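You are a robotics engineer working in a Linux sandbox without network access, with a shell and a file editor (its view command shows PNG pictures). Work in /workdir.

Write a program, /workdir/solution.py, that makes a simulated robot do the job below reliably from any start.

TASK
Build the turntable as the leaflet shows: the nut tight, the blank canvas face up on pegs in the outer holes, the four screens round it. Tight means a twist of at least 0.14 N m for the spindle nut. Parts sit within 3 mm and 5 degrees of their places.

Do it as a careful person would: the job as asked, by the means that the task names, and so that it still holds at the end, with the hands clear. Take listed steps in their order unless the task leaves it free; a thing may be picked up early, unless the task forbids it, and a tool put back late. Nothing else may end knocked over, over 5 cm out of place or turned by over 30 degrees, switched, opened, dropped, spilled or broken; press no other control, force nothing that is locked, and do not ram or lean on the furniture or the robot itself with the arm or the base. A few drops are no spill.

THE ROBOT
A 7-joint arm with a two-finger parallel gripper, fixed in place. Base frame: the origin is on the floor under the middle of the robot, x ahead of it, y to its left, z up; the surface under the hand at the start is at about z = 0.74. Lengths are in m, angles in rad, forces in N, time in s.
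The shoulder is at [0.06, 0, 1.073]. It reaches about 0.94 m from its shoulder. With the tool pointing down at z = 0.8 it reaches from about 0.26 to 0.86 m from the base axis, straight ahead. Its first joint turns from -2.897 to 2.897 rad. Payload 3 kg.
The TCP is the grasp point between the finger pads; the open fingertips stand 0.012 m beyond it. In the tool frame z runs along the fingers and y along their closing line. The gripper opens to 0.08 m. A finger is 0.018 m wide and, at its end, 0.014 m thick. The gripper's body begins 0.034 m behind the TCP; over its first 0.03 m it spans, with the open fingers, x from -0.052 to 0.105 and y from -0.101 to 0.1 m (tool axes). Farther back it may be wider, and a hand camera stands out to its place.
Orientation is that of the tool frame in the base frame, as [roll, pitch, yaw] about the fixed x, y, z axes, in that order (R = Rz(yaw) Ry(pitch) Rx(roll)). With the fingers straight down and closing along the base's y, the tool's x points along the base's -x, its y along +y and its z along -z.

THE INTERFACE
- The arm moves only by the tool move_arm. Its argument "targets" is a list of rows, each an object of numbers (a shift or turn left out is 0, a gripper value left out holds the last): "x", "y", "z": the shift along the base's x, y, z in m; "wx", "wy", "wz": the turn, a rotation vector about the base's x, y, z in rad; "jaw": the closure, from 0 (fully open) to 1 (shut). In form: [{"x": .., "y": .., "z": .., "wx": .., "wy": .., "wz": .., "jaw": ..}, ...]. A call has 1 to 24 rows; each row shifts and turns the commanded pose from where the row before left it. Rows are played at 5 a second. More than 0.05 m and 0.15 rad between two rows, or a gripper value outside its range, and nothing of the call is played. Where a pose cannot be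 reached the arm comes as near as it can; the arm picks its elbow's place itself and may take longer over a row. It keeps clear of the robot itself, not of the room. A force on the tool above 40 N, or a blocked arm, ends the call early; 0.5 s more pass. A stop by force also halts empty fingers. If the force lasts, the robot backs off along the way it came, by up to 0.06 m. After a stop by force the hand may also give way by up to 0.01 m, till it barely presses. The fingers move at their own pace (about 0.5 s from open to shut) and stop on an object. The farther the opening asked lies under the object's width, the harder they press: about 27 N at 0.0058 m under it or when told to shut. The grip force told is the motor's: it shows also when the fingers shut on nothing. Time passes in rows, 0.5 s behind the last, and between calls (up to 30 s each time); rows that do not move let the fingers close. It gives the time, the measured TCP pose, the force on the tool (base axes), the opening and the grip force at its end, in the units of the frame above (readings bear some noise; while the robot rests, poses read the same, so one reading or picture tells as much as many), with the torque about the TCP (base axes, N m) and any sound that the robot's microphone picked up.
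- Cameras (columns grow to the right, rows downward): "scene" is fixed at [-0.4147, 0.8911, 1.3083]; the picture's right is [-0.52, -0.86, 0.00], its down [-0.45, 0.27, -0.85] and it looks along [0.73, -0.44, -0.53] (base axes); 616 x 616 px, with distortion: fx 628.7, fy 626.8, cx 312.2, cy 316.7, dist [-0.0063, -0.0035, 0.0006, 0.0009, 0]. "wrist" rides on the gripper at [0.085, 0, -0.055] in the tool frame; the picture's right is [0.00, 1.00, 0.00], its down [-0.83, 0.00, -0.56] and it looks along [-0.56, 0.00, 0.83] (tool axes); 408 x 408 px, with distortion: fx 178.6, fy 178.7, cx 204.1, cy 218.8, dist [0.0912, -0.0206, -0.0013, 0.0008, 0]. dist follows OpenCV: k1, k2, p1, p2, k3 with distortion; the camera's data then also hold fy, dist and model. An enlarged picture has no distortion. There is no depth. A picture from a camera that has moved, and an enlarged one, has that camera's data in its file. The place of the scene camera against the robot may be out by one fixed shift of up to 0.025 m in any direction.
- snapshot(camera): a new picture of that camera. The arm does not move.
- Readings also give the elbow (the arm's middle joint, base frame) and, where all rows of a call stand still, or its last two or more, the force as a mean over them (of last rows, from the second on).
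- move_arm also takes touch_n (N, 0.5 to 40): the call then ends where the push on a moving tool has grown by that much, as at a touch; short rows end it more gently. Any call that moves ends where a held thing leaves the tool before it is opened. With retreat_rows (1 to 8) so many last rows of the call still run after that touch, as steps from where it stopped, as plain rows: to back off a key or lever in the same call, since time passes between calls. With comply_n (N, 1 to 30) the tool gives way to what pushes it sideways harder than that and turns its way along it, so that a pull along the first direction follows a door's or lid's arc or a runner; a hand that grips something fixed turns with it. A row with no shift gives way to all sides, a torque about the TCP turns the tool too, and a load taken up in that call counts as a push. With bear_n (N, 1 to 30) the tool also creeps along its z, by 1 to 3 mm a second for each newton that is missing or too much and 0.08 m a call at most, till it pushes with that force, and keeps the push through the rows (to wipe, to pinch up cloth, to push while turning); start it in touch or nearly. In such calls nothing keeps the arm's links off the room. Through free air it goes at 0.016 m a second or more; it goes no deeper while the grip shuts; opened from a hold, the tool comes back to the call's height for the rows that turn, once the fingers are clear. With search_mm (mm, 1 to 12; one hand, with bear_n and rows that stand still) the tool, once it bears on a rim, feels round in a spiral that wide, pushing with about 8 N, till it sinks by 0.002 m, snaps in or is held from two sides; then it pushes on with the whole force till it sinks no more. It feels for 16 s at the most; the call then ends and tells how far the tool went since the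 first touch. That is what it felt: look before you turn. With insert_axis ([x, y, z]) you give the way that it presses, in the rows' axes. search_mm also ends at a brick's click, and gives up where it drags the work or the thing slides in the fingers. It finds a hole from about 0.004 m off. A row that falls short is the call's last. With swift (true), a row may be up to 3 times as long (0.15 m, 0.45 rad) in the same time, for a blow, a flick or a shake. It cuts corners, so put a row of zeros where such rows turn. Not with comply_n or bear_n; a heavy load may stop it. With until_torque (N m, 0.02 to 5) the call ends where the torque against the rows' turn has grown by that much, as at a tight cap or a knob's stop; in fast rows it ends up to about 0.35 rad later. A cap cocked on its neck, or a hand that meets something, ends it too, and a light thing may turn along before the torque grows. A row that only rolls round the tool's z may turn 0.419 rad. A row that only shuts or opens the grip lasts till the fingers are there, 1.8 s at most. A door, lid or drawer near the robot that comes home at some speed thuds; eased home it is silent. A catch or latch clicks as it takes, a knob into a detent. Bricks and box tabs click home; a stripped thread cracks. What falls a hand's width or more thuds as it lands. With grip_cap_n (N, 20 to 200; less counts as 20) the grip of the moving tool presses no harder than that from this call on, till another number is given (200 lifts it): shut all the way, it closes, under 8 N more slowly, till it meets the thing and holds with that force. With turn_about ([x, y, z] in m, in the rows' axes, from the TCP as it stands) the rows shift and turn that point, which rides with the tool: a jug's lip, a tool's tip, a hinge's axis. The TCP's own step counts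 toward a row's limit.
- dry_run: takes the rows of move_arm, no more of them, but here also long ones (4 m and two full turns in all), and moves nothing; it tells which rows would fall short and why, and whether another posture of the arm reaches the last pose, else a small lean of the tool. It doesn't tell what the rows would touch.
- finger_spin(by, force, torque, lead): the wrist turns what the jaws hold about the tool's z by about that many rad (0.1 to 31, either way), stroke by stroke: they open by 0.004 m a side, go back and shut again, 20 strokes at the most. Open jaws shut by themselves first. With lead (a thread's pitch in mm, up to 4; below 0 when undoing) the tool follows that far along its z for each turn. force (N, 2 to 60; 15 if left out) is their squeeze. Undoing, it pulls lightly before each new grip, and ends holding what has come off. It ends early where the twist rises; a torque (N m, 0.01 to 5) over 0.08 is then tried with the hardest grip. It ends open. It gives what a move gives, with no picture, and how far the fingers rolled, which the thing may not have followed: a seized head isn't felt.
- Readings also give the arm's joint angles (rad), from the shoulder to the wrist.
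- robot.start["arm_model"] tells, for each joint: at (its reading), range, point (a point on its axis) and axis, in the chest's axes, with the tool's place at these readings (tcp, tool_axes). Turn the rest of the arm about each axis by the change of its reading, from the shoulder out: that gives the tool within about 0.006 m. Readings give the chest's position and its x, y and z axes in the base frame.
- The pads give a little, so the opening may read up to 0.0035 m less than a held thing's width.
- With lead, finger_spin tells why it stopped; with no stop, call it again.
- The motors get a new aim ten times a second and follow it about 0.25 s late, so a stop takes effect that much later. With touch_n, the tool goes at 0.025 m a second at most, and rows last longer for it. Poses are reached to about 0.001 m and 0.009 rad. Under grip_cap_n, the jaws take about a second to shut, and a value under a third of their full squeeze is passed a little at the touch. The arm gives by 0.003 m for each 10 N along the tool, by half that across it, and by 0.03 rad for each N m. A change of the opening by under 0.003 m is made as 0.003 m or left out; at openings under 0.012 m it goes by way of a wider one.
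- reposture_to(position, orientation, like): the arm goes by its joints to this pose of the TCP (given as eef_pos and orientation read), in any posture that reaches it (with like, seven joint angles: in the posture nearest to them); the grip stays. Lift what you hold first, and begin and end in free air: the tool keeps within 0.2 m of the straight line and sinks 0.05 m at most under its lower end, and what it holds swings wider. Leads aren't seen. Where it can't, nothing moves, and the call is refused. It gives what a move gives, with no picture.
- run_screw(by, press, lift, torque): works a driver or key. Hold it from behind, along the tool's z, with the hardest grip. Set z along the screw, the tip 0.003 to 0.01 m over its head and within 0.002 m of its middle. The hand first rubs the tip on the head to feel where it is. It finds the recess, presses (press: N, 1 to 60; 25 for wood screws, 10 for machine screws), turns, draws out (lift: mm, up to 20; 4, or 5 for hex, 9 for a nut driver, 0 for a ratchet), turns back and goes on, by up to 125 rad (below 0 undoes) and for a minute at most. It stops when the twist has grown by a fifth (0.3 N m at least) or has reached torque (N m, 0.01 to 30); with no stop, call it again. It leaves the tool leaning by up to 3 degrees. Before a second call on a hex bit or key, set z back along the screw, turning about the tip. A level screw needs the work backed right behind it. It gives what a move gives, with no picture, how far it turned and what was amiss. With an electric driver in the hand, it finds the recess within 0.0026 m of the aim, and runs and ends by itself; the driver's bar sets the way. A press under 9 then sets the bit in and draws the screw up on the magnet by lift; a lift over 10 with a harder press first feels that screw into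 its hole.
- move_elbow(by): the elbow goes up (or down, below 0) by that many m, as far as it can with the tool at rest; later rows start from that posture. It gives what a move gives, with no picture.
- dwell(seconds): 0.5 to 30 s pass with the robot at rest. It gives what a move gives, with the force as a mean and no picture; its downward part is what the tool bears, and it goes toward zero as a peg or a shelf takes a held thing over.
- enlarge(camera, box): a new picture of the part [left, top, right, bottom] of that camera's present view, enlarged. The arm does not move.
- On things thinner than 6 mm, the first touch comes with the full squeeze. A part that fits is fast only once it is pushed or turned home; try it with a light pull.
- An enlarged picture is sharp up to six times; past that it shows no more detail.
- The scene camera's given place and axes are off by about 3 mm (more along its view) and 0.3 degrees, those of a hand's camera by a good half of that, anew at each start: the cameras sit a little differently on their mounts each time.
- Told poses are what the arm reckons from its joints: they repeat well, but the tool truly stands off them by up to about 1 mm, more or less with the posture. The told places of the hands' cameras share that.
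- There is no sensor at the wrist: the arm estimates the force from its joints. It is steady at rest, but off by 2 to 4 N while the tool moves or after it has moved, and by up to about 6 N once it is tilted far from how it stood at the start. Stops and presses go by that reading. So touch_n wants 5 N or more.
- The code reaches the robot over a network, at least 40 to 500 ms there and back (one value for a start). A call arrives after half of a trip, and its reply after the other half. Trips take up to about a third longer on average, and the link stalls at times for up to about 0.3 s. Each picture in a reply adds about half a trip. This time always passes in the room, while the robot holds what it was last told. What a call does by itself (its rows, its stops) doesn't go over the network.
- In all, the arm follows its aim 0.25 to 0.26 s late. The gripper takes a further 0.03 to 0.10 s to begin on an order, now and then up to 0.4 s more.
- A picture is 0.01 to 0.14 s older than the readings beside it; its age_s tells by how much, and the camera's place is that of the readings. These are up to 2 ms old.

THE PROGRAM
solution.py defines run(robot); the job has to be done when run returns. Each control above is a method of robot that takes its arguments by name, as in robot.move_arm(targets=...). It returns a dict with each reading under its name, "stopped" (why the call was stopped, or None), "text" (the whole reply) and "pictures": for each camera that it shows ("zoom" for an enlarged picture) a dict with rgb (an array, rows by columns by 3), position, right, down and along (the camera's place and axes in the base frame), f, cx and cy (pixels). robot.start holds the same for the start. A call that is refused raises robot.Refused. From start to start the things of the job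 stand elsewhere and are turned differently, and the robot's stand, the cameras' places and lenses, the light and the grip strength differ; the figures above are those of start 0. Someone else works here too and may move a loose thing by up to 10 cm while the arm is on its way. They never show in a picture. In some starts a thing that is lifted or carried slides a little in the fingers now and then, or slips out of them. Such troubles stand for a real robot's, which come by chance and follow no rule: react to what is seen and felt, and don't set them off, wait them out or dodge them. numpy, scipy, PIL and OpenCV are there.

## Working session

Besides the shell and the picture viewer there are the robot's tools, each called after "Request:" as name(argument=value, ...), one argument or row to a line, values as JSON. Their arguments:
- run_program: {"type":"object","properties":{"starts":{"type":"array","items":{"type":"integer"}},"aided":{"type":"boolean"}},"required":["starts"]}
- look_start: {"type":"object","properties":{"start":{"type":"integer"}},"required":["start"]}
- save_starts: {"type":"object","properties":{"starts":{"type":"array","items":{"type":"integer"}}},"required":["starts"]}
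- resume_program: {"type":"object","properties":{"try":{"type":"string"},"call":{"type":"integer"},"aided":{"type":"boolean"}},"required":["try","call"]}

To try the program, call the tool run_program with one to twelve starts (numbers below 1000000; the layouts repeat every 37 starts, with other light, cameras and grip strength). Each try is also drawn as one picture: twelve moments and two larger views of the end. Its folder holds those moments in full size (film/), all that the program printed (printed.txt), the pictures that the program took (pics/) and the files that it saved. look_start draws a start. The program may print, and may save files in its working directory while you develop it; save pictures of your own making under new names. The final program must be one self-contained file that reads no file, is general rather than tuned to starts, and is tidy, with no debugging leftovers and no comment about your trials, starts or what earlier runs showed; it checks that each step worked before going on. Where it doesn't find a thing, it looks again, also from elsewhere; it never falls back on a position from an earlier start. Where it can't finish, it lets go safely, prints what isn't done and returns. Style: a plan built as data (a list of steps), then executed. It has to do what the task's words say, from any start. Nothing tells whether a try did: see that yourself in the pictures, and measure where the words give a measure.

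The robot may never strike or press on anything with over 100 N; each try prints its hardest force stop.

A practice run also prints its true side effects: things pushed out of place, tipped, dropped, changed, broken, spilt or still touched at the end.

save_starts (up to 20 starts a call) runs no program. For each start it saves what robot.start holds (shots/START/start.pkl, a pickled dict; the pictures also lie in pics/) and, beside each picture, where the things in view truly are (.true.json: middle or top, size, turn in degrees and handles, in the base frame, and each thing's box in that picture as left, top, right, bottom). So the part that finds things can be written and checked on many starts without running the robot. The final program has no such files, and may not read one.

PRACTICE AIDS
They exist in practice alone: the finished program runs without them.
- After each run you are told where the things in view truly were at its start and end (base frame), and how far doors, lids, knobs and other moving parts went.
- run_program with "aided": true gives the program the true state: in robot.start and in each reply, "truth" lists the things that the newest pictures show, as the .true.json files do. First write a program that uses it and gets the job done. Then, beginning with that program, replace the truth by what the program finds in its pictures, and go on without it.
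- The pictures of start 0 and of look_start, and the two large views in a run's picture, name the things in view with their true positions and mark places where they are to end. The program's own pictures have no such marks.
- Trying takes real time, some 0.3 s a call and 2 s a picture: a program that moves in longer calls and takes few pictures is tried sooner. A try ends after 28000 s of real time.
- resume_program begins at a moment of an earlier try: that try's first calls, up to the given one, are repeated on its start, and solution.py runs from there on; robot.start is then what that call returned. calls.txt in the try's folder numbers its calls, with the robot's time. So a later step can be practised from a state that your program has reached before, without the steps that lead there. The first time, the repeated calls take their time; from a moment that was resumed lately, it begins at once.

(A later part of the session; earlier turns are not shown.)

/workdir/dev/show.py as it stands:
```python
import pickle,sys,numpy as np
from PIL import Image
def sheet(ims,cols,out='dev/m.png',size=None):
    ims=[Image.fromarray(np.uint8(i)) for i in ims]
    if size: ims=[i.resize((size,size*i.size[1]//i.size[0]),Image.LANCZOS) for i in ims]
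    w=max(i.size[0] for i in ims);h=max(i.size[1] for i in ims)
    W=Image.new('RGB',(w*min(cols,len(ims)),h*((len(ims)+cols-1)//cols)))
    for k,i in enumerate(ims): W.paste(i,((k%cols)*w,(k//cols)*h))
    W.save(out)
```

```bash
cd /workdir && cat src/h_building.py src/i_canvas.py src/j_screens.py src/z_run.py
```

```text
# ---------------------------------------------------------------- the turntable

SPINDLE_TOP = 72 * MM
ASIDE = 0.06
VIEW_OFFSETS = np.array([0, -12, 7, -21]) * DEG


class Builder(Worker):
    """The steps of the leaflet."""

    def need(self, name, seats=()):
        """The part that is to go to one of the seats next."""
        self.errand = family(name), seats
        if name not in self.things:
            raise Trouble(f"the {name} is not found")
        return self.things[name]

    def arrived(self, thing, seats, within=4 * MM):
        """Whether the last look over the table found the part in one of its seats; if so, it is mounted."""
        for seat in seats:
            if not differ(thing.pose, seat, 0, within):
                thing.pose, thing.astray = flat(*at(seat), yaw_of(thing.pose)), False
                self.mounted.append(thing.name)
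                return True
        return False

    def measure_camera(self):
        """Measures how the camera sits on the hand."""
        error, share = camera_error(self.arm.finger_pictures())
        if share < 0.25:
            raise Trouble("the fingers are not seen clearly")
        self.arm.error = error

    def find_all(self):
        """Looks over the table, and again from elsewhere while something is missing."""
        for offset in VIEW_OFFSETS[:3]:
            self.look_over_table(offset)
            if self.things.keys() >= {"leaflet", "rack", "canvas", *PARTS}:
                return

    def measure_base(self):
        """Measures the base by its posts, and by them how far the told height of the hand is off."""
        base = self.things["base"]
        self.look_down()
        pictures = [self.arm.picture(carry(base.pose, post) + 0.03 * UP, 0.045) for post in grid(*[(-0.12, 0.12)] * 2, (0,))]
        self.locate(base, pictures, leeway(base), 6 * MM, least=0.2)
        seen = replace(base)
        fit(seen, pictures, np.r_[MM, MM, 2 * MM, 0, 0, 0], self.around(base), reaches=(4, 3, 2, 2))
        self.arm.correct_height(base.pose[2, 3] - seen.pose[2, 3])

    def aim_by(self, guide, seat):
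        """Measures a mounted part anew, for a seat that goes along with it."""
        relative, turns = inv(guide.pose) @ seat, guide.name in self.turning()

        def aim(pictures):
            points = corners(guide) if turns else carry(guide.pose, [(0, 0, 0.04), (0, 0, SPINDLE_TOP)])
            middle = at(guide.pose @ relative)
            pictures.append(self.picture(np.clip(points, middle - 0.07, middle + 0.07), 8 * MM if turns else 14 * MM))
            if turns and len(pictures) == 1:
                self.follow_turn(pictures[0])
            self.locate(guide, pictures, np.r_[1.5 * MM, 1.5 * MM, 0.4 * MM, 0, 0, 0.03 * turns],
                        3 * MM * (len(pictures) == 1), least=0.22)
            return guide.pose @ relative
        return aim

    def seat(self, stance, entry, aim, aside=0.0, beyond=2.5 * MM, short=2 * MM):
        """Lowers the load till it is at most so short of its seat; if it is held up, feels round and looks anew."""
        for _ in range(3):
            seat = self.bring(stance, entry, aim, aside)
            left = self.lower(seat, beyond)
            if left > short:
                self.arm.play([{}] * 3, bear_n=10, search_mm=2.5, insert_axis=[0, 0, -1])
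                left = self.height_over(seat)
            if left < short:
                return seat
            self.arm.go(shift(z=entry + 0.02 - left) @ self.arm.tool, speed=0.04)
        raise Trouble(f"the {self.load.thing.name} does not go home")

    def sits(self, thing, seat, play=0.0, within=2.2 * MM):
        """Whether a picture shows the thing in the seat; play is how far it may lie to the side."""
        seen = Thing(thing.name, thing.shape, seat)
        picture = self.arm.picture(corners(seen) if play else extent(seen))
        others = [t for t in self.around(seen) if t is not thing]
        if play:
            snap(seen, [picture], others, play, play * 8, blur=2.5)
        spread = np.r_[MM + play, MM + play, 2 * MM, 0.02, 0.02, 0.04 * bool(kind_of(thing.name).period)]
        share = fit(seen, [picture], spread, others)
        top = shift(z=thing.shape.corners[:, 2].max())
        off = untwist(inv(seat @ top) @ seen.pose @ top)
        return share > 0.38 and np.hypot(*off[:2]) < within and abs(off[2]) < 2.4 * MM and np.linalg.norm(off[3:]) < 4.5 * DEG

    def confirm(self, thing, **tolerance):
        """Checks that a thing sits where it was put, from up to three sides, and counts it as mounted."""
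        thing.astray = False
        self.mounted.append(thing.name)
        for aside in (0, 0.03, -0.06):
            self.arm.go(shift(z=abs(aside) / 2) @ self.arm.tool @ shift(y=aside))
            if aside and thing.name in self.turning():
                self.follow_turn(self.picture(corners(thing), 0.04))
            if self.sits(thing, thing.pose, **tolerance):
                return
        self.mounted.remove(thing.name)
        raise Trouble(f"the {thing.name} does not sit right")

    def thread_on(self, name, height, guide="spindle", quarters=(0,), drop=0.0):
        """Puts a part on the spindle, at a height over the table, turned by quarters from its guide.

        It is let go so far above its seat as drop tells, where the spindle stops the hand.
        """
        axle, guide = self.things["spindle"].pose, self.things[guide]
        seats = [flat(*at(axle) + height * UP, yaw_of(guide.pose) + k * np.pi / 2) for k in quarters]
        thing = self.need(name, seats)
        if not self.arrived(thing, seats):
            stance = self.fetch(thing, [shift(z=drop) @ seat for seat in seats])
            aim = self.aim_by(guide, stance.pose)
            seat = self.seat(stance, SPINDLE_TOP - height - drop, aim, ASIDE, 0 if drop else 2.5 * MM)
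            self.release(shift(z=-drop) @ seat)
            self.confirm(thing)

    def tighten_nut(self, torque):
        """Sets the nut on the thread, unless it is there already, and spins it down."""
        arm, spindle = self.arm, self.things["spindle"]
        start, home = (spindle.pose @ shift(z=SPINDLE_TOP - depth * MM) for depth in (1, 8))
        nut = self.need("nut", [start, home])
        upright = [grip for grip in grips_for(nut) if grip.pose[2, 2] < -0.9999]
        if np.linalg.norm(at(nut.pose) - at(start @ shift(z=-3 * MM))) < 8 * MM:
            self.approach(nut, upright[0], self.stance_at([nut.pose], nut, upright[0]))
        else:
            stance = self.fetch(nut, [start], upright)
            self.seat(stance, MM, self.aim_by(spindle, stance.pose), ASIDE)
            self.unload(start)
        nut.pose = spindle.pose @ shift(z=SPINDLE_TOP - 8 * MM)
        for _ in range(6):
            stopped = arm.note(arm.robot.finger_spin(by=20, force=15, torque=torque, lead=1.25))
            if stopped and "torque asked" in stopped:
                break
        else:
            raise Trouble("the nut does not get tight")
        arm.go(shift(z=0.045) @ arm.tool)
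        self.confirm(nut)

    def holes(self):
        """The outer holes of the cross that have no peg yet, as the arm and the peg's pose in its frame."""
        seats = [(self.things[name], shift(x, 0, 24 * MM)) for name in BARS for x in (-0.08, 0.08)]
        pegs = [at(self.things[name].pose) for name in PEGS if name in self.mounted]
        return [(bar, hole) for bar, hole in seats if all(np.linalg.norm(at(bar.pose @ hole) - peg) > 0.03 for peg in pegs)]

    def insert_peg(self):
        """Puts a peg in a free hole: one under the cross first, else one that is easy to take."""
        holes = self.holes()
        seats = [bar.pose @ hole for bar, hole in holes]
        loose = sorted(set(PEGS) - set(self.mounted))
        pegs = [self.need(name, seats) for name in [name for name in loose if name in self.things] or loose]
        if not any(self.arrived(peg, seats) for peg in pegs):
            pegs = list(filter(self.under_cross, pegs)) or sorted(pegs, key=lambda peg: not lies(peg))
            plans = ((peg, self.room(peg).transfer(peg, seats, self.arm.joints)) for peg in pegs)
            peg = next((peg for peg, plan in plans if plan and plan[1].cost < 4), pegs[0])
            stance = self.fetch(peg, seats)
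            self.release(self.seat(stance, 13 * MM, self.aim_by(holes[stance.goal][0], stance.pose), beyond=1.5 * MM))
            self.confirm(peg)

    def see_cross(self, span=42):
        """Looks down on the cross; returns the turn that would bring it square to the base."""
        base = self.things["base"].pose
        self.look_down()
        self.follow_turn(self.picture(carry(base, box((-100, 100), (-100, 100), (40, 90)))), span)
        return wrap(yaw_of(base) - yaw_of(self.things["yellow arm" if "yellow arm" in self.mounted else "hub"].pose), np.pi / 2)

    def turn_cross(self, angle):
        """Turns the cross in stages, with the end of an arm loosely between the fingers."""
        arm, stages = self.arm, int(np.ceil(abs(angle) / (50 * DEG)))
        for _ in range(stages):
            tools = [self.things[name].pose @ turn(z=end) @ pointing_down((-0.089, 0, 0.021), heading)
                     for name in BARS if name in self.mounted for end, heading in grid((0, np.pi), (0, np.pi))]
            arm.jaws(0.04)
            tool = shift(z=-0.07) @ self.visit(*[shift(z=0.07) @ tool for tool in tools])
            changes = [self.spin(share * angle / stages) for share in np.linspace(0, 1, 6)[1:]]
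            arm.go(tool, MM, touch_n=7)
            arm.jaws(25.5 * MM)
            arm.move(*[change @ tool for change in changes], speed=0.02, touch_n=10)
            self.shift_all(self.turning(), changes[-1])
            arm.jaws(0.04)
            arm.go(shift(z=0.07) @ arm.tool)

    def square_cross(self):
        for _ in range(3):
            angle = self.see_cross()
            if abs(angle) < 2.5 * DEG:
                return
            self.turn_cross(angle)
        raise Trouble("the cross does not get square to the base")

    def under_cross(self, thing):
        x, y, z = carry(inv(self.things["base"].pose), corners(thing)).T
        return "yellow arm" in self.mounted and np.hypot(x, y).mean() < 0.15 and z.max() < 40 * MM

    def uncover(self, thing):
        """Turns the cross away from a part that has fallen under it, and draws the part out till it can be taken."""
        def room_after(angle):
            turned = [replace(t, pose=self.spin(angle * (t.name in self.turning())) @ t.pose) for t in self.others(thing)]
            return Room(self.arm.chain, turned)

        angles = np.arange(-180, 180, 15) * DEG
        for _ in range(8):
            if np.isfinite(self.room(thing).take_cost(thing, self.arm.joints)):
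                return
            costs = [room_after(angle).take_cost(thing, self.arm.joints) + abs(angle) for angle in angles]
            if np.isfinite(min(costs)):
                self.turn_cross(angles[np.argmin(costs)])
            else:
                outward = at(thing.pose) - at(self.things["base"].pose)
                slide = max(slides_for(thing), key=lambda slide: slide @ outward)
                self.turn_cross(max(angles, key=lambda angle: len(room_after(angle).drags(thing, slide)) ** 0.25 - abs(angle) / 4))
                self.drag(thing, slide)
            self.see_cross()

    def back_off(self):
        """Takes the hand up from whatever it was at, as far as the joints let it."""
        arm, load = self.arm, self.load
        if load and not self.holds():
            self.unload(beneath(arm.tool @ inv(load.grip.pose), load.source))
        if not self.load:
            arm.jaws(max(arm.width, 0.011) + 4 * MM)
        arm.go(shift(z=0.06) @ arm.tool, within=0.05, speed=0.05)

    def recover(self, attempt):
        """Frees the hand and looks over the table again, each time from elsewhere; a screen stays in the hand."""
        self.back_off()
        if self.load and self.load.thing.shape is not SCREEN:
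            self.put_back()
        if not self.load:
            self.look_over_table(VIEW_OFFSETS[attempt % len(VIEW_OFFSETS)])
            self.measure_base()
            if "hub" in self.mounted:
                self.see_cross(180)
            for thing in filter(self.under_cross, self.loose()):
                self.uncover(thing)

    def let_go(self):
        """Leaves the hand empty and clear: the load goes back where it came from, or else down where it is."""
        arm = self.arm
        with contextlib.suppress(*self.failures):
            self.back_off()
            if self.load:
                self.put_back()
        if self.load:
            with contextlib.suppress(*self.failures):
                arm.move(beneath(arm.tool, shift(z=TABLE + 0.015)), speed=0.03, touch_n=6)
                self.release(self.load.source)


# ---------------------------------------------------------------- the canvas

STAND_EDGE = shift(65 * MM), 19 * DEG


def side_grip(side):
    """The tool in the canvas's frame: from -x, beside the stand, and turned out to clear the base's posts."""
    tool = from_axes((0, side, 0), (0, 0, side), (1, 0, 0), (0, 0, 0))
    return flat(-64 * MM, side * 48.5 * MM, CANVAS_THICK / 2, side * 5 * DEG) @ tool


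def peg_line(grip):
    """The line on which a tipped canvas touches the two pegs that are farthest from the hand."""
    return turn(z=-np.sign(grip[1, 3]) * np.pi / 4) @ shift(60.5 * MM), 21 * DEG


def tipped(rest, hinge, share=1.0):
    """A canvas tipped from its rest by a share of the angle; a hinge is a frame and an angle about its y."""
    frame, angle = hinge
    return rest @ frame @ turn(y=share * angle) @ inv(frame)


def tipping(rest, hinge, grip, count=18):
    """The hand's poses and openings from beside a level canvas to a flat grip on the tipped one.

    The gripper's body is too wide for a level grip so near the table. So the hand comes in steeply,
    and flattens as its lower pad raises the canvas's edge.
    """
    below = -np.sign(grip[2, 1])

    def hand(share, drop=0.0, slack=4.5 * MM):
        pitch = (1 - share) * 45 * DEG
        opening = (CANVAS_THICK + 18 * MM * np.sin(pitch) + slack) / np.cos(pitch)
        heel = tipped(rest, hinge, share) @ grip @ shift(0, below * CANVAS_THICK / 2, -6 * MM)
        return shift(z=-drop) @ heel @ turn(x=-below * pitch) @ shift(0, -below * opening / 2, 6 * MM), opening

    under, wide = hand(0, 4 * MM, 12 * MM)
    outside = shift(*-28 * MM * rest[:3, 0]) @ under
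    return [(outside, wide), (under, wide), hand(0, 2 * MM, 7 * MM), *map(hand, np.linspace(0, 1, count))]


class CanvasLayer(Builder):
    """Takes the canvas from its stand to the pegs; way_in is set while the open fingers are at its edge."""
    way_in = None

    def way_cost(self, rest, hinge, grip, near):
        """What a tipping way costs, and the postures above its open and its shut end."""
        room, way = self.room(self.things["canvas"]), tipping(rest, hinge, grip, 4)
        tools = [shift(z=HOVER) @ way[0][0], *[tool for tool, _ in way], shift(z=HOVER) @ way[-1][0]]
        crowded = crowding(np.min([room.hand_gaps([tool], opening, opening, RISE[:1])[0] for tool, opening in way], axis=0))
        cost, posture = room.reach(tools, near) if np.isfinite(crowded) else (np.inf, None)
        return crowded + cost, posture

    def canvas_seat(self, quarters):
        return self.things["yellow arm"].pose @ flat(0, 0, 34 * MM, quarters * np.pi / 2)

    def plan_canvas(self):
        """The best way to take the canvas: its pose, the grip, the arm's posture and the side of the cross."""
        plans, near = [], self.arm.joints
        for grip in map(side_grip, (-1, 1)):
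            puts = [self.way_cost(self.canvas_seat(k), peg_line(grip), grip, near)[0] for k in range(4)]
            for rest in (self.stand_pose() @ turn(z=k * np.pi) for k in range(2)):
                cost, posture = self.way_cost(rest, STAND_EDGE, grip, near)
                plans.append((cost + min(puts), rest, grip, posture, np.argmin(puts)))
        cost, *plan = min(plans, key=lambda plan: plan[0])
        if np.isinf(cost):
            raise Trouble("there is no way to take the canvas")
        return plan

    def take_canvas(self, canvas, grip, posture):
        arm, (outside, opening) = self.arm, tipping(canvas.pose, STAND_EDGE, grip)[0]
        arm.jaws(opening)
        self.travel(posture)
        self.sight(canvas, outside)
        (outside, _), (under, _), *raising = self.way_in = tipping(canvas.pose, STAND_EDGE, grip)
        arm.go(outside, MM, touch_n=8)
        arm.go(under, MM, touch_n=8)
        arm.follow(raising, touch_n=15)
        arm.jaws(0, grip_cap_n=40)
        if not CANVAS_THICK / 2 < arm.width < CANVAS_THICK + 2 * MM:
            raise Trouble("the fingers did not get the canvas")
        self.load, self.way_in = Load(canvas, Grip(grip, arm.width, 0.02), canvas.pose), None
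        arm.go(shift(z=0.05) @ arm.tool, speed=0.05)

    def draw_out(self):
        """Lets the canvas down and takes the fingers from its edge, back along their way in."""
        (outside, _), *way = self.way_in
        if np.linalg.norm(at(self.arm.tool) - at(outside)) > np.linalg.norm(at(self.arm.tool) - at(way[0][0])):
            self.arm.follow(way[::-1], touch_n=15)
        self.arm.go(outside, touch_n=8)
        self.way_in = None

    def back_off(self):
        if self.way_in:
            self.draw_out()
        super().back_off()

    def level_canvas(self, seat, hinge):
        """Sets the tipped canvas on its hinge line, lets it down and draws the fingers out."""
        arm, load = self.arm, self.load
        if self.lower(seat, 0, force=6) > 5 * MM:
            raise Trouble("the canvas is held up")
        rest = seat @ inv(tipped(np.eye(4), hinge))
        self.way_in = tipping(rest, hinge, load.grip.pose)
        self.unload(rest)
        self.draw_out()
        arm.go(shift(z=0.07) @ arm.tool)

    def lay_canvas(self):
        seats = [self.canvas_seat(0)]
        arm, canvas = self.arm, self.need("canvas", seats)
        if self.arrived(canvas, seats, 8 * MM):
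            return
        canvas.pose, grip, posture, quarters = self.plan_canvas()
        self.take_canvas(canvas, grip, posture)
        rest, hinge = self.canvas_seat(quarters), peg_line(grip)
        seat, posture = tipped(rest, hinge), self.way_cost(rest, hinge, grip, arm.joints)[1]
        stance = Stance(0, seat, arm.chain.solve(shift(z=HOVER) @ seat @ grip, posture)[0], 0)
        guide = self.things[BARS[1 - quarters % 2]]
        self.level_canvas(self.bring(stance, 16 * MM, self.aim_by(guide, seat)), hinge)
        self.mounted.append("canvas")

    def put_back(self):
        load = self.load
        if load.thing.shape is not CANVAS:
            return super().put_back()
        seat = tipped(load.source, STAND_EDGE)
        self.visit(shift(z=HOVER) @ seat @ load.grip.pose)
        self.arm.go(shift(z=0.02) @ seat @ load.grip.pose, FINE)
        return self.level_canvas(seat, STAND_EDGE)

    def nudge(self, side):
        """Pushes the canvas's -x side into line, with a finger on either side of the peg."""
        arm = self.arm
        tools = [side @ pointing_down((-84.1 * MM, 0, 16 * MM), heading) for heading in (0, np.pi)]
        back = shift(*-12 * MM * side[:3, 0])
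        start = shift(z=-0.06) @ self.visit(*[shift(z=0.06) @ back @ tool for tool in tools])
        arm.go(start, FINE, touch_n=7)
        arm.move(inv(back) @ start, speed=0.02, touch_n=7)
        arm.go(back @ arm.tool)
        arm.go(shift(z=0.06) @ arm.tool)

    def centre_canvas(self):
        """The cones leave the canvas some play: pushes it to the middle unless it is there already."""
        def centred(within):
            self.measure_base()
            self.see_cross()
            return self.sits(self.things["canvas"], self.canvas_seat(0), play=7 * MM, within=within)

        self.arm.jaws(0.07)
        if not centred(1.4 * MM):
            for k in range(4):
                self.nudge(self.canvas_seat(k))
            if not centred(2.2 * MM):
                raise Trouble("the canvas does not sit right")


# ---------------------------------------------------------------- the screens

BASE_SLOTS = [turn(z=k * np.pi / 2) @ shift(0, 124.2 * MM, 14 * MM) for k in range(4)]
POST_HEIGHT = 50 * MM


def board_warmth(pose, picture):
    """The screens look alike from slot to slot; the wood under them tells where the rack ends."""
    board = carry(pose, box(np.arange(-70, 71, 5), np.arange(-60, 61, 5), (0,)))
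    red, _, blue = sample(picture.rgb, picture.project(board)[None])[0].T
    return np.log((red + 3) / (blue + 3)).mean()


class ScreenSetter(CanvasLayer):
    """Takes the screens from their rack to the slots of the base."""

    def find_screens(self):
        """Tells the screens in the rack apart, from close above it."""
        rack = self.need("rack")
        self.visit(*[rack.pose @ turn(z=a) @ pointing_down((x, 0, 0.2), 0) for a in (0, np.pi) for x in (-0.05, -0.1)])
        picture = self.arm.picture(corners(self.things.pop("rack")), 0.04)
        rack.pose = max((rack.pose @ shift(y=y * MM) for y in (-32, 0, 32)), key=lambda pose: board_warmth(pose, picture))
        snap(rack, [picture], (), 12 * MM, 3 * DEG, blur=3.5)
        if fit_resting(rack, [picture], leeway(rack), ()) < 0.3:
            raise Trouble("the rack is not where it was")
        self.things["rack"] = replace(rack, shape=RACK)
        self.things.update({name: Thing(name, SCREEN, rack.pose @ slot) for name, slot in zip(SCREENS, RACK_SLOTS)})

    def aim_at_slot(self, seat):
        base = self.things["base"]
        relative = inv(base.pose) @ seat

        def aim(pictures):
            posts = carry(base.pose @ relative, grid((-0.124, 0.124), (0,), (0, POST_HEIGHT)))
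            pictures += [self.picture(posts, 0.02), self.picture(posts[:2], 0.02)]
            self.locate(base, pictures, np.r_[1.5 * MM, 1.5 * MM, 0.4 * MM, 0, 0, 0.005],
                        3 * MM * (len(pictures) == 2))
            return base.pose @ relative
        return aim

    def set_screen(self, name):
        """Lowers a screen into free slots; one that left the fingers over its slots is only looked at."""
        base, screen = self.things["base"], self.need(name)
        standing = [at(self.things[other].pose) for other in SCREENS if other in self.mounted]
        seats = [base.pose @ slot for slot in BASE_SLOTS]
        seats = [seat for seat in seats if all(np.linalg.norm(at(seat) - other) > 0.05 for other in standing)]
        home = self.things["rack"].pose @ RACK_SLOTS[SCREENS.index(name)]
        below = min([home, *seats], key=lambda seat: np.linalg.norm((at(seat) - at(screen.pose))[:2]))
        if self.load or below is home:
            screen.pose = home @ shift(np.clip(carry(inv(home), at(screen.pose))[0], -0.02, 0.02))
            stance = self.fetch(screen, seats)
            aim = self.aim_at_slot(stance.pose)
            self.release(self.seat(stance, POST_HEIGHT + 4 * MM, aim, beyond=8 * MM, short=12 * MM))
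            self.arm.go(shift(*0.5 * (at(base.pose) - at(screen.pose))[:2], 0.04) @ self.arm.tool)
        else:
            screen.pose = below
            self.look_down(0.25)
        self.confirm(screen, play=2.5 * MM, within=5 * MM)

    def inspect(self):
        """Looks once more at the canvas and the screens, and takes the hand away."""
        self.arm.jaws(0.08)
        self.look_down(0.3)
        wrong = [name for name in ("canvas", *SCREENS)
                 if not self.sits(self.things[name], self.things[name].pose, play=2.5 * MM, within=5 * MM)]
        if wrong:
            raise Trouble("not seen in place: " + ", ".join(wrong))


PLAN = [
    ("measure the camera", Builder.measure_camera, {}),
    ("find the parts", Builder.find_all, {}),
    ("measure the base", Builder.measure_base, {}),
    ("slide ring on the spindle", Builder.thread_on, dict(name="slide ring", height=14 * MM, drop=19 * MM)),
    ("hub on the ring", Builder.thread_on, dict(name="hub", height=26 * MM)),
    ("yellow arm in the hub", Builder.thread_on, dict(name="yellow arm", height=40 * MM, guide="hub", quarters=(0, 1))),
    ("orange arm across it", Builder.thread_on, dict(name="orange arm", height=40 * MM, guide="yellow arm", quarters=(1,))),
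    ("collar on the cross", Builder.thread_on, dict(name="collar", height=54 * MM)),
    ("nut tight", Builder.tighten_nut, dict(torque=0.2)),
    ("measure the base after the nut", Builder.measure_base, {}),
    *[(f"peg {k} in an outer hole", Builder.insert_peg, {}) for k in (1, 2, 3, 4)],
    ("cross square to the base", Builder.square_cross, {}),
    ("canvas on the pegs", CanvasLayer.lay_canvas, {}),
    ("canvas between the cones", CanvasLayer.centre_canvas, {}),
    ("cross still square", Builder.square_cross, {}),
    ("find the screens", ScreenSetter.find_screens, {}),
    *[(f"{name} in its slots", ScreenSetter.set_screen, dict(name=name)) for name in SCREENS],
    ("last look", ScreenSetter.inspect, {}),
]
ATTEMPTS = 5


def run(robot):
    builder = ScreenSetter(robot)
    for index, (title, step, arguments) in enumerate(PLAN):
        for attempt in range(ATTEMPTS):
            try:
                if attempt:
                    builder.recover(attempt - 1)
                step(builder, **arguments)
                break
            except builder.failures as trouble:
                print(f"{title}: {trouble}")
        else:
            builder.let_go()
            print("Not done: " + "; ".join(title for title, _, _ in PLAN[index:]))
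            return
```

```bash
cd /workdir && cat dev/hook.py dev/resume.py dev/V.py dev/sumrun.py; ls runs | tail -12
```

```text
# ---- development hook
import pickle, time, traceback, sys
LOG = []; FITS = []; TAG = ['']; EXTRA = {}; TRACE = []; LAST = {}
def rss():
    import resource; return resource.getrusage(resource.RUSAGE_SELF).ru_maxrss // 1024
def trace(*a): TRACE.append(f"{LAST.get('t',0):6.1f} c{LAST.get('n',0)} " + ' '.join(str(x) for x in a))
class Spy:
    def __init__(s, r): s.r = r; s.start = r.start; s.Refused = r.Refused
    def __getattr__(s, n):
        def call(**k):
            try: r = getattr(s.r, n)(**k)
            except s.Refused as e: trace('    Refused', n, str(e)[:300], np.round(k.get('position', 0), 3), np.round(k.get('like', 0), 2), 'from', LAST.get('q')); raise
            LAST['q'] = r.get('joint angles', LAST.get('q')); LAST['n'] = LAST.get('n', 0) + 1; LAST['t'] = r.get('time_s', LAST.get('t', 0))
            if r.get('truth'): LAST['truth'] = r['truth']
            odd = {a: b for a, b in r.items() if b and a not in ('time_s','eef_pos','orientation','force','torque','width','finger_force','joint angles','elbow','chest position','chest axes','text','pictures','truth','mean force','mean torque','stops so far') and not a.startswith(('joints allow','stopped in row'))}
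            if odd.get('stopped'): odd['stopped'] = odd['stopped'][:60]
            if odd: trace('   ', n, odd, 'tcp', np.round(r.get('eef_pos', 0), 4), 'F', r.get('force'), 'w', r.get('width'))
            return r
        return call
_crop = Arm.crop
def _logged(self, middle, size):
    p = _crop(self, middle, size); p.n = len(LOG); p.truth = LAST.get('truth')
    LOG.append(dict(rgb=cv2.imencode('.png', np.uint8(p.rgb))[1], f=p.f, centre=p.centre, tool=p.tool, mount=p.mount, opening=p.opening, error=self.error, q=self.joints, tag=TAG[0], truth=p.truth))
    return p
Arm.crop = _logged
_fit = fit
def fit(thing, pictures, spread, others=(), axes=None, **k):
    before = thing.pose; sh = _fit(thing, pictures, spread, others, axes, **k)
    who = sys._getframe(1).f_code.co_name
    if who == 'fit_resting': who = sys._getframe(2).f_code.co_name
    if who not in ('settle', 'find_in_hand'): report(who, thing, before, pictures, sh, others, axes)
    return sh
_fih = find_in_hand
def find_in_hand(thing, picture):
    before = thing.pose; sh = _fih(thing, picture); report('see_load', thing, before, [picture], sh, (), picture.tool); return sh
def report(who, thing, before, pictures, sh, others, axes):
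    if 1:
        who = sys._getframe(4).f_code.co_name if who == 'locate' else who
        W = LAST['b'].things.get(thing.name); ref = W.pose if W is not None and W is not thing else before
        if who == 'see_load': ref = pictures[-1].tool @ inv(LAST['b'].load.grip.pose)
        F = axes if who == 'see_load' else moved_to(axes if axes is not None else np.eye(4), at(ref)); d = untwist(inv(F) @ thing.pose @ inv(ref) @ F)
        tr = ''
        if pictures[-1].truth:
            c = carry(thing.pose, (thing.shape.corners.min(0) + thing.shape.corners.max(0)) / 2)
            t = min(pictures[-1].truth, key=lambda t: np.linalg.norm(c - t['centre']))
            if thing.name != 'spindle': tr = f"| true-est {((t['centre'] - c) * 1e3).round(1)} tilt {t['tilt']}"
        trace(f'{who} {thing.name} p{pictures[-1].n} sh {sh:.2f} d', (d[:3] * 1e3).round(1), (d[3:] / DEG).round(1), 'at', at(thing.pose).round(4), tr)
        FITS.append(dict(who=who, solids=thing.shape.solids if thing.name == 'canvas' else None, name=thing.name, pose=thing.pose, ref=ref, pics=[p.n for p in pictures], share=sh, others=[(t.name, t.pose) for t in others]))
def _wrap(cls, name, after=None):
    f = getattr(cls, name)
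    def g(self, *a, **k):
        LAST['b'] = self; TAG[0] = name
        try: r = f(self, *a, **k)
        except Trouble as e: trace('!!', name, e); raise
        if after: trace(name, after(self, r, *a, **k))
        return r
    setattr(cls, name, g)
_wrap(Worker, '__init__')
_wrap(Worker, 'look_over_table', lambda b, r, *a: ' '.join(f"{n}{'(L)' * int(lies(t))}{'(A)' * int(t.astray)}{at(t.pose)[:3 if t.astray else 2].round(3)}" for n, t in b.things.items() if n not in b.mounted))
_wrap(Worker, 'lower', lambda b, r, *a, **k: f'left {r*1e3:.1f}')
_wrap(Worker, 'take', lambda b, r, t, g, s: f'{t.name} lean {np.arctan2(-g.pose[2,0],-g.pose[2,2])/DEG:.0f} cost {s.cost:.1f} w {b.arm.width} F {b.arm.reply["finger_force"]}')
_wrap(CanvasLayer, 'take_canvas', lambda b, *a: f'w {b.arm.width} F {b.arm.reply["finger_force"]}')
for _n in ('travel', 'release', 'move_aside'): _wrap(Worker, _n)
_wrap(CanvasLayer, 'nudge', lambda b, *a: f'F {b.arm.reply["force"]}')
_ft = Worker.follow_turn
def _follow(self, picture, *a):
    y = yaw_of(self.things['hub'].pose) if 'hub' in self.mounted else None; _ft(self, picture, *a)
    if y is not None:
        t = [t['yaw'] for t in picture.truth or [] if t['name'] in ('yellow arm' if 'yellow arm' in self.mounted else 'hub')]; z = yaw_of(self.things['hub'].pose)
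        trace(f"follow p{picture.n} by {wrap(z - y) / DEG:.1f} off base {wrap(z - yaw_of(self.things['base'].pose), np.pi / 2) / DEG:.1f} err {wrap(t[0] * DEG - z, np.pi / 2) / DEG if t else 0:.1f}")
Worker.follow_turn = _follow
_run = run
def run(robot):
    np.set_printoptions(precision=4, suppress=True, linewidth=170)
    t0 = time.process_time()
    import faulthandler; faulthandler.enable(open('fault.txt', 'w'))
    try: _run(Spy(robot))
    except BaseException: trace(traceback.format_exc()); print(traceback.format_exc()[-600:])
    finally:
        trace('cpu', time.process_time() - t0, 'rss', rss())
        b = LAST['b']
        pickle.dump(dict(log=LOG, fits=FITS, things=[(n, t.pose) for n, t in b.things.items()], mounted=b.mounted, **EXTRA), open('log.pkl', 'wb')); open('trace.txt', 'w').write('\n'.join(TRACE) + '\n')
_print = print
def print(*a):
    if sys.exc_info()[0] is ValueError: trace('ValueError', traceback.format_exc())
    _print(*a)

def restore(robot, run, cls):
    import pickle
    D = pickle.load(open(f'/workdir/runs/{run}/log.pkl', 'rb')); b = cls(robot)
    b.arm.error = D['log'][-1]['error']; b.mounted = D['mounted']
    SH = lambda n: {'spindle': SPINDLE, 'stand': STAND, 'screen': SCREEN, 'rack': RACK}.get(n.rstrip(' 1234')) or kind_of(n).shape
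    b.things = {n: Thing(n, SH(n), T) for n, T in D['things']}
    return b
import glob,pickle,sys,time,os,json
sys.path.insert(0,'/workdir/dev')
from show import sheet
for f in sorted(glob.glob('/workdir/src/[a-y]_*.py')): exec(compile(open(f).read(),f,'exec'))
np.set_printoptions(precision=4,suppress=True,linewidth=170)
def mkpic(e,error=None):
    p=Picture.__new__(Picture)
    p.rgb=np.float32(cv2.imdecode(e['rgb'],1)); p.f=e['f']; p.centre=e['centre']; p.tool=e['tool']; p.mount=e['mount']; p.opening=e['opening']; p._tensors={}; p.held=[]
    p.correct(e['error'] if error is None else error); p.tag=e['tag']; p.q=e['q']; return p
def load(run):
    D=pickle.load(open(glob.glob(f'/workdir/runs/{run}/log.pkl')[0],'rb')); E=D['log'][-1]['error']
    return [mkpic(e,E) for e in D['log']],D
def draw(pic,things,others=(),k=2,gain=1,crop=None):
    im=cv2.resize(np.uint8(np.clip(255*(pic.rgb/255)**(1/gain),0,255)),None,fx=k,fy=k,interpolation=cv2.INTER_CUBIC)
    for t in things:
        pts,n=outline(t,pic,others,spacing=5)
        for u in (pic.project(pts)+.5)*k-.5: cv2.circle(im,tuple(np.int32(u*16)),14,(0,255,255),-1,cv2.LINE_AA,4)
    return im
def true_thing(t):
    n=t['name']; c=t['centre']; y=t['yaw']*DEG
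    S={'turntable base':BASE,'slide ring':RING,'hub':HUB,'yellow arm':YELLOW,'orange arm':ORANGE,'brass collar':COLLAR,'spindle nut':NUT,'canvas peg':PEG,'blank canvas':CANVAS,'splash screen':SCREEN}[n]
    if n=='canvas peg': return Thing(n,S,flat(*c,y-np.pi/2)@turn(y=np.pi/2) if t['tilt']>45 else flat(*c,y))
    return Thing(n,S,flat(c[0],c[1],t['foot_top_z'][0],y))
def truths(s): return [true_thing(t) for t in json.load(open(f'/workdir/shots/{s%37}/pics/000_scene.true.json'))['things']]
def world(run):
    D=pickle.load(open(f'/workdir/runs/{run}/log.pkl','rb'))
    ch=Chain(pickle.load(open('/workdir/shots/9/start.pkl','rb')))
    SH = lambda n: {'spindle': SPINDLE, 'stand': STAND, 'screen': SCREEN, 'rack': FULL_RACK}.get(n.rstrip(' 1234')) or kind_of(n).shape
    return D,ch,{n: Thing(n, SH(n), T) for n, T in D['things']}
# usage: sumrun.py NNN : notable lines of each try
import glob,sys,re
for d in sorted(glob.glob(f'/workdir/runs/{sys.argv[1]}*')):
    print('==',d.split('/')[-1]); n=0
    for l in open(d+'/trace.txt'):
        m=re.search(r'c\d+ (\w+) ([a-z 0-9]+) p\d+ sh ([\d.]+) d \[(.*?)\] \[(.*?)\]',l); show=False
        if m:
            t=[abs(float(x)) for x in m[4].split()]; r=[abs(float(x)) for x in m[5].split()]
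            n+=m[1]=='see_load'
            show=float(m[3])<.36 or (m[1]=='see_load' and (max(t)>1.8 or max(r)>1.5)) or (m[1] in('aim','sits') and (max(t)>2.5 or max(r)>2.5) and m[2]!='canvas') or max(t)>6
            l=re.sub(r' at \[.*?\]','',l)
        elif ' follow p' in l: show=max(abs(float(x)) for x in re.findall(r'(?:by|base|err) (-?[\d.]+)',l))>2.4
        elif 'lower left' in l: show=float(l.split()[-1])>1.8
        elif 'stopped' in l: show='changed by as much' not in l and 'torque asked' not in l; l=l.replace("move_arm {'stopped': ",'')
        elif '!!' in l or 'Error' in l or 'cpu' in l or 'move_aside' in l: show=True
        if show: print(re.sub(r' +',' ',l.strip())[:150])
047_start216
048_start216
049_start333
049_start334
049_start335
049_start336
049_start337
049_start338
049_start339
049_start340
049_start341
049_start342
```

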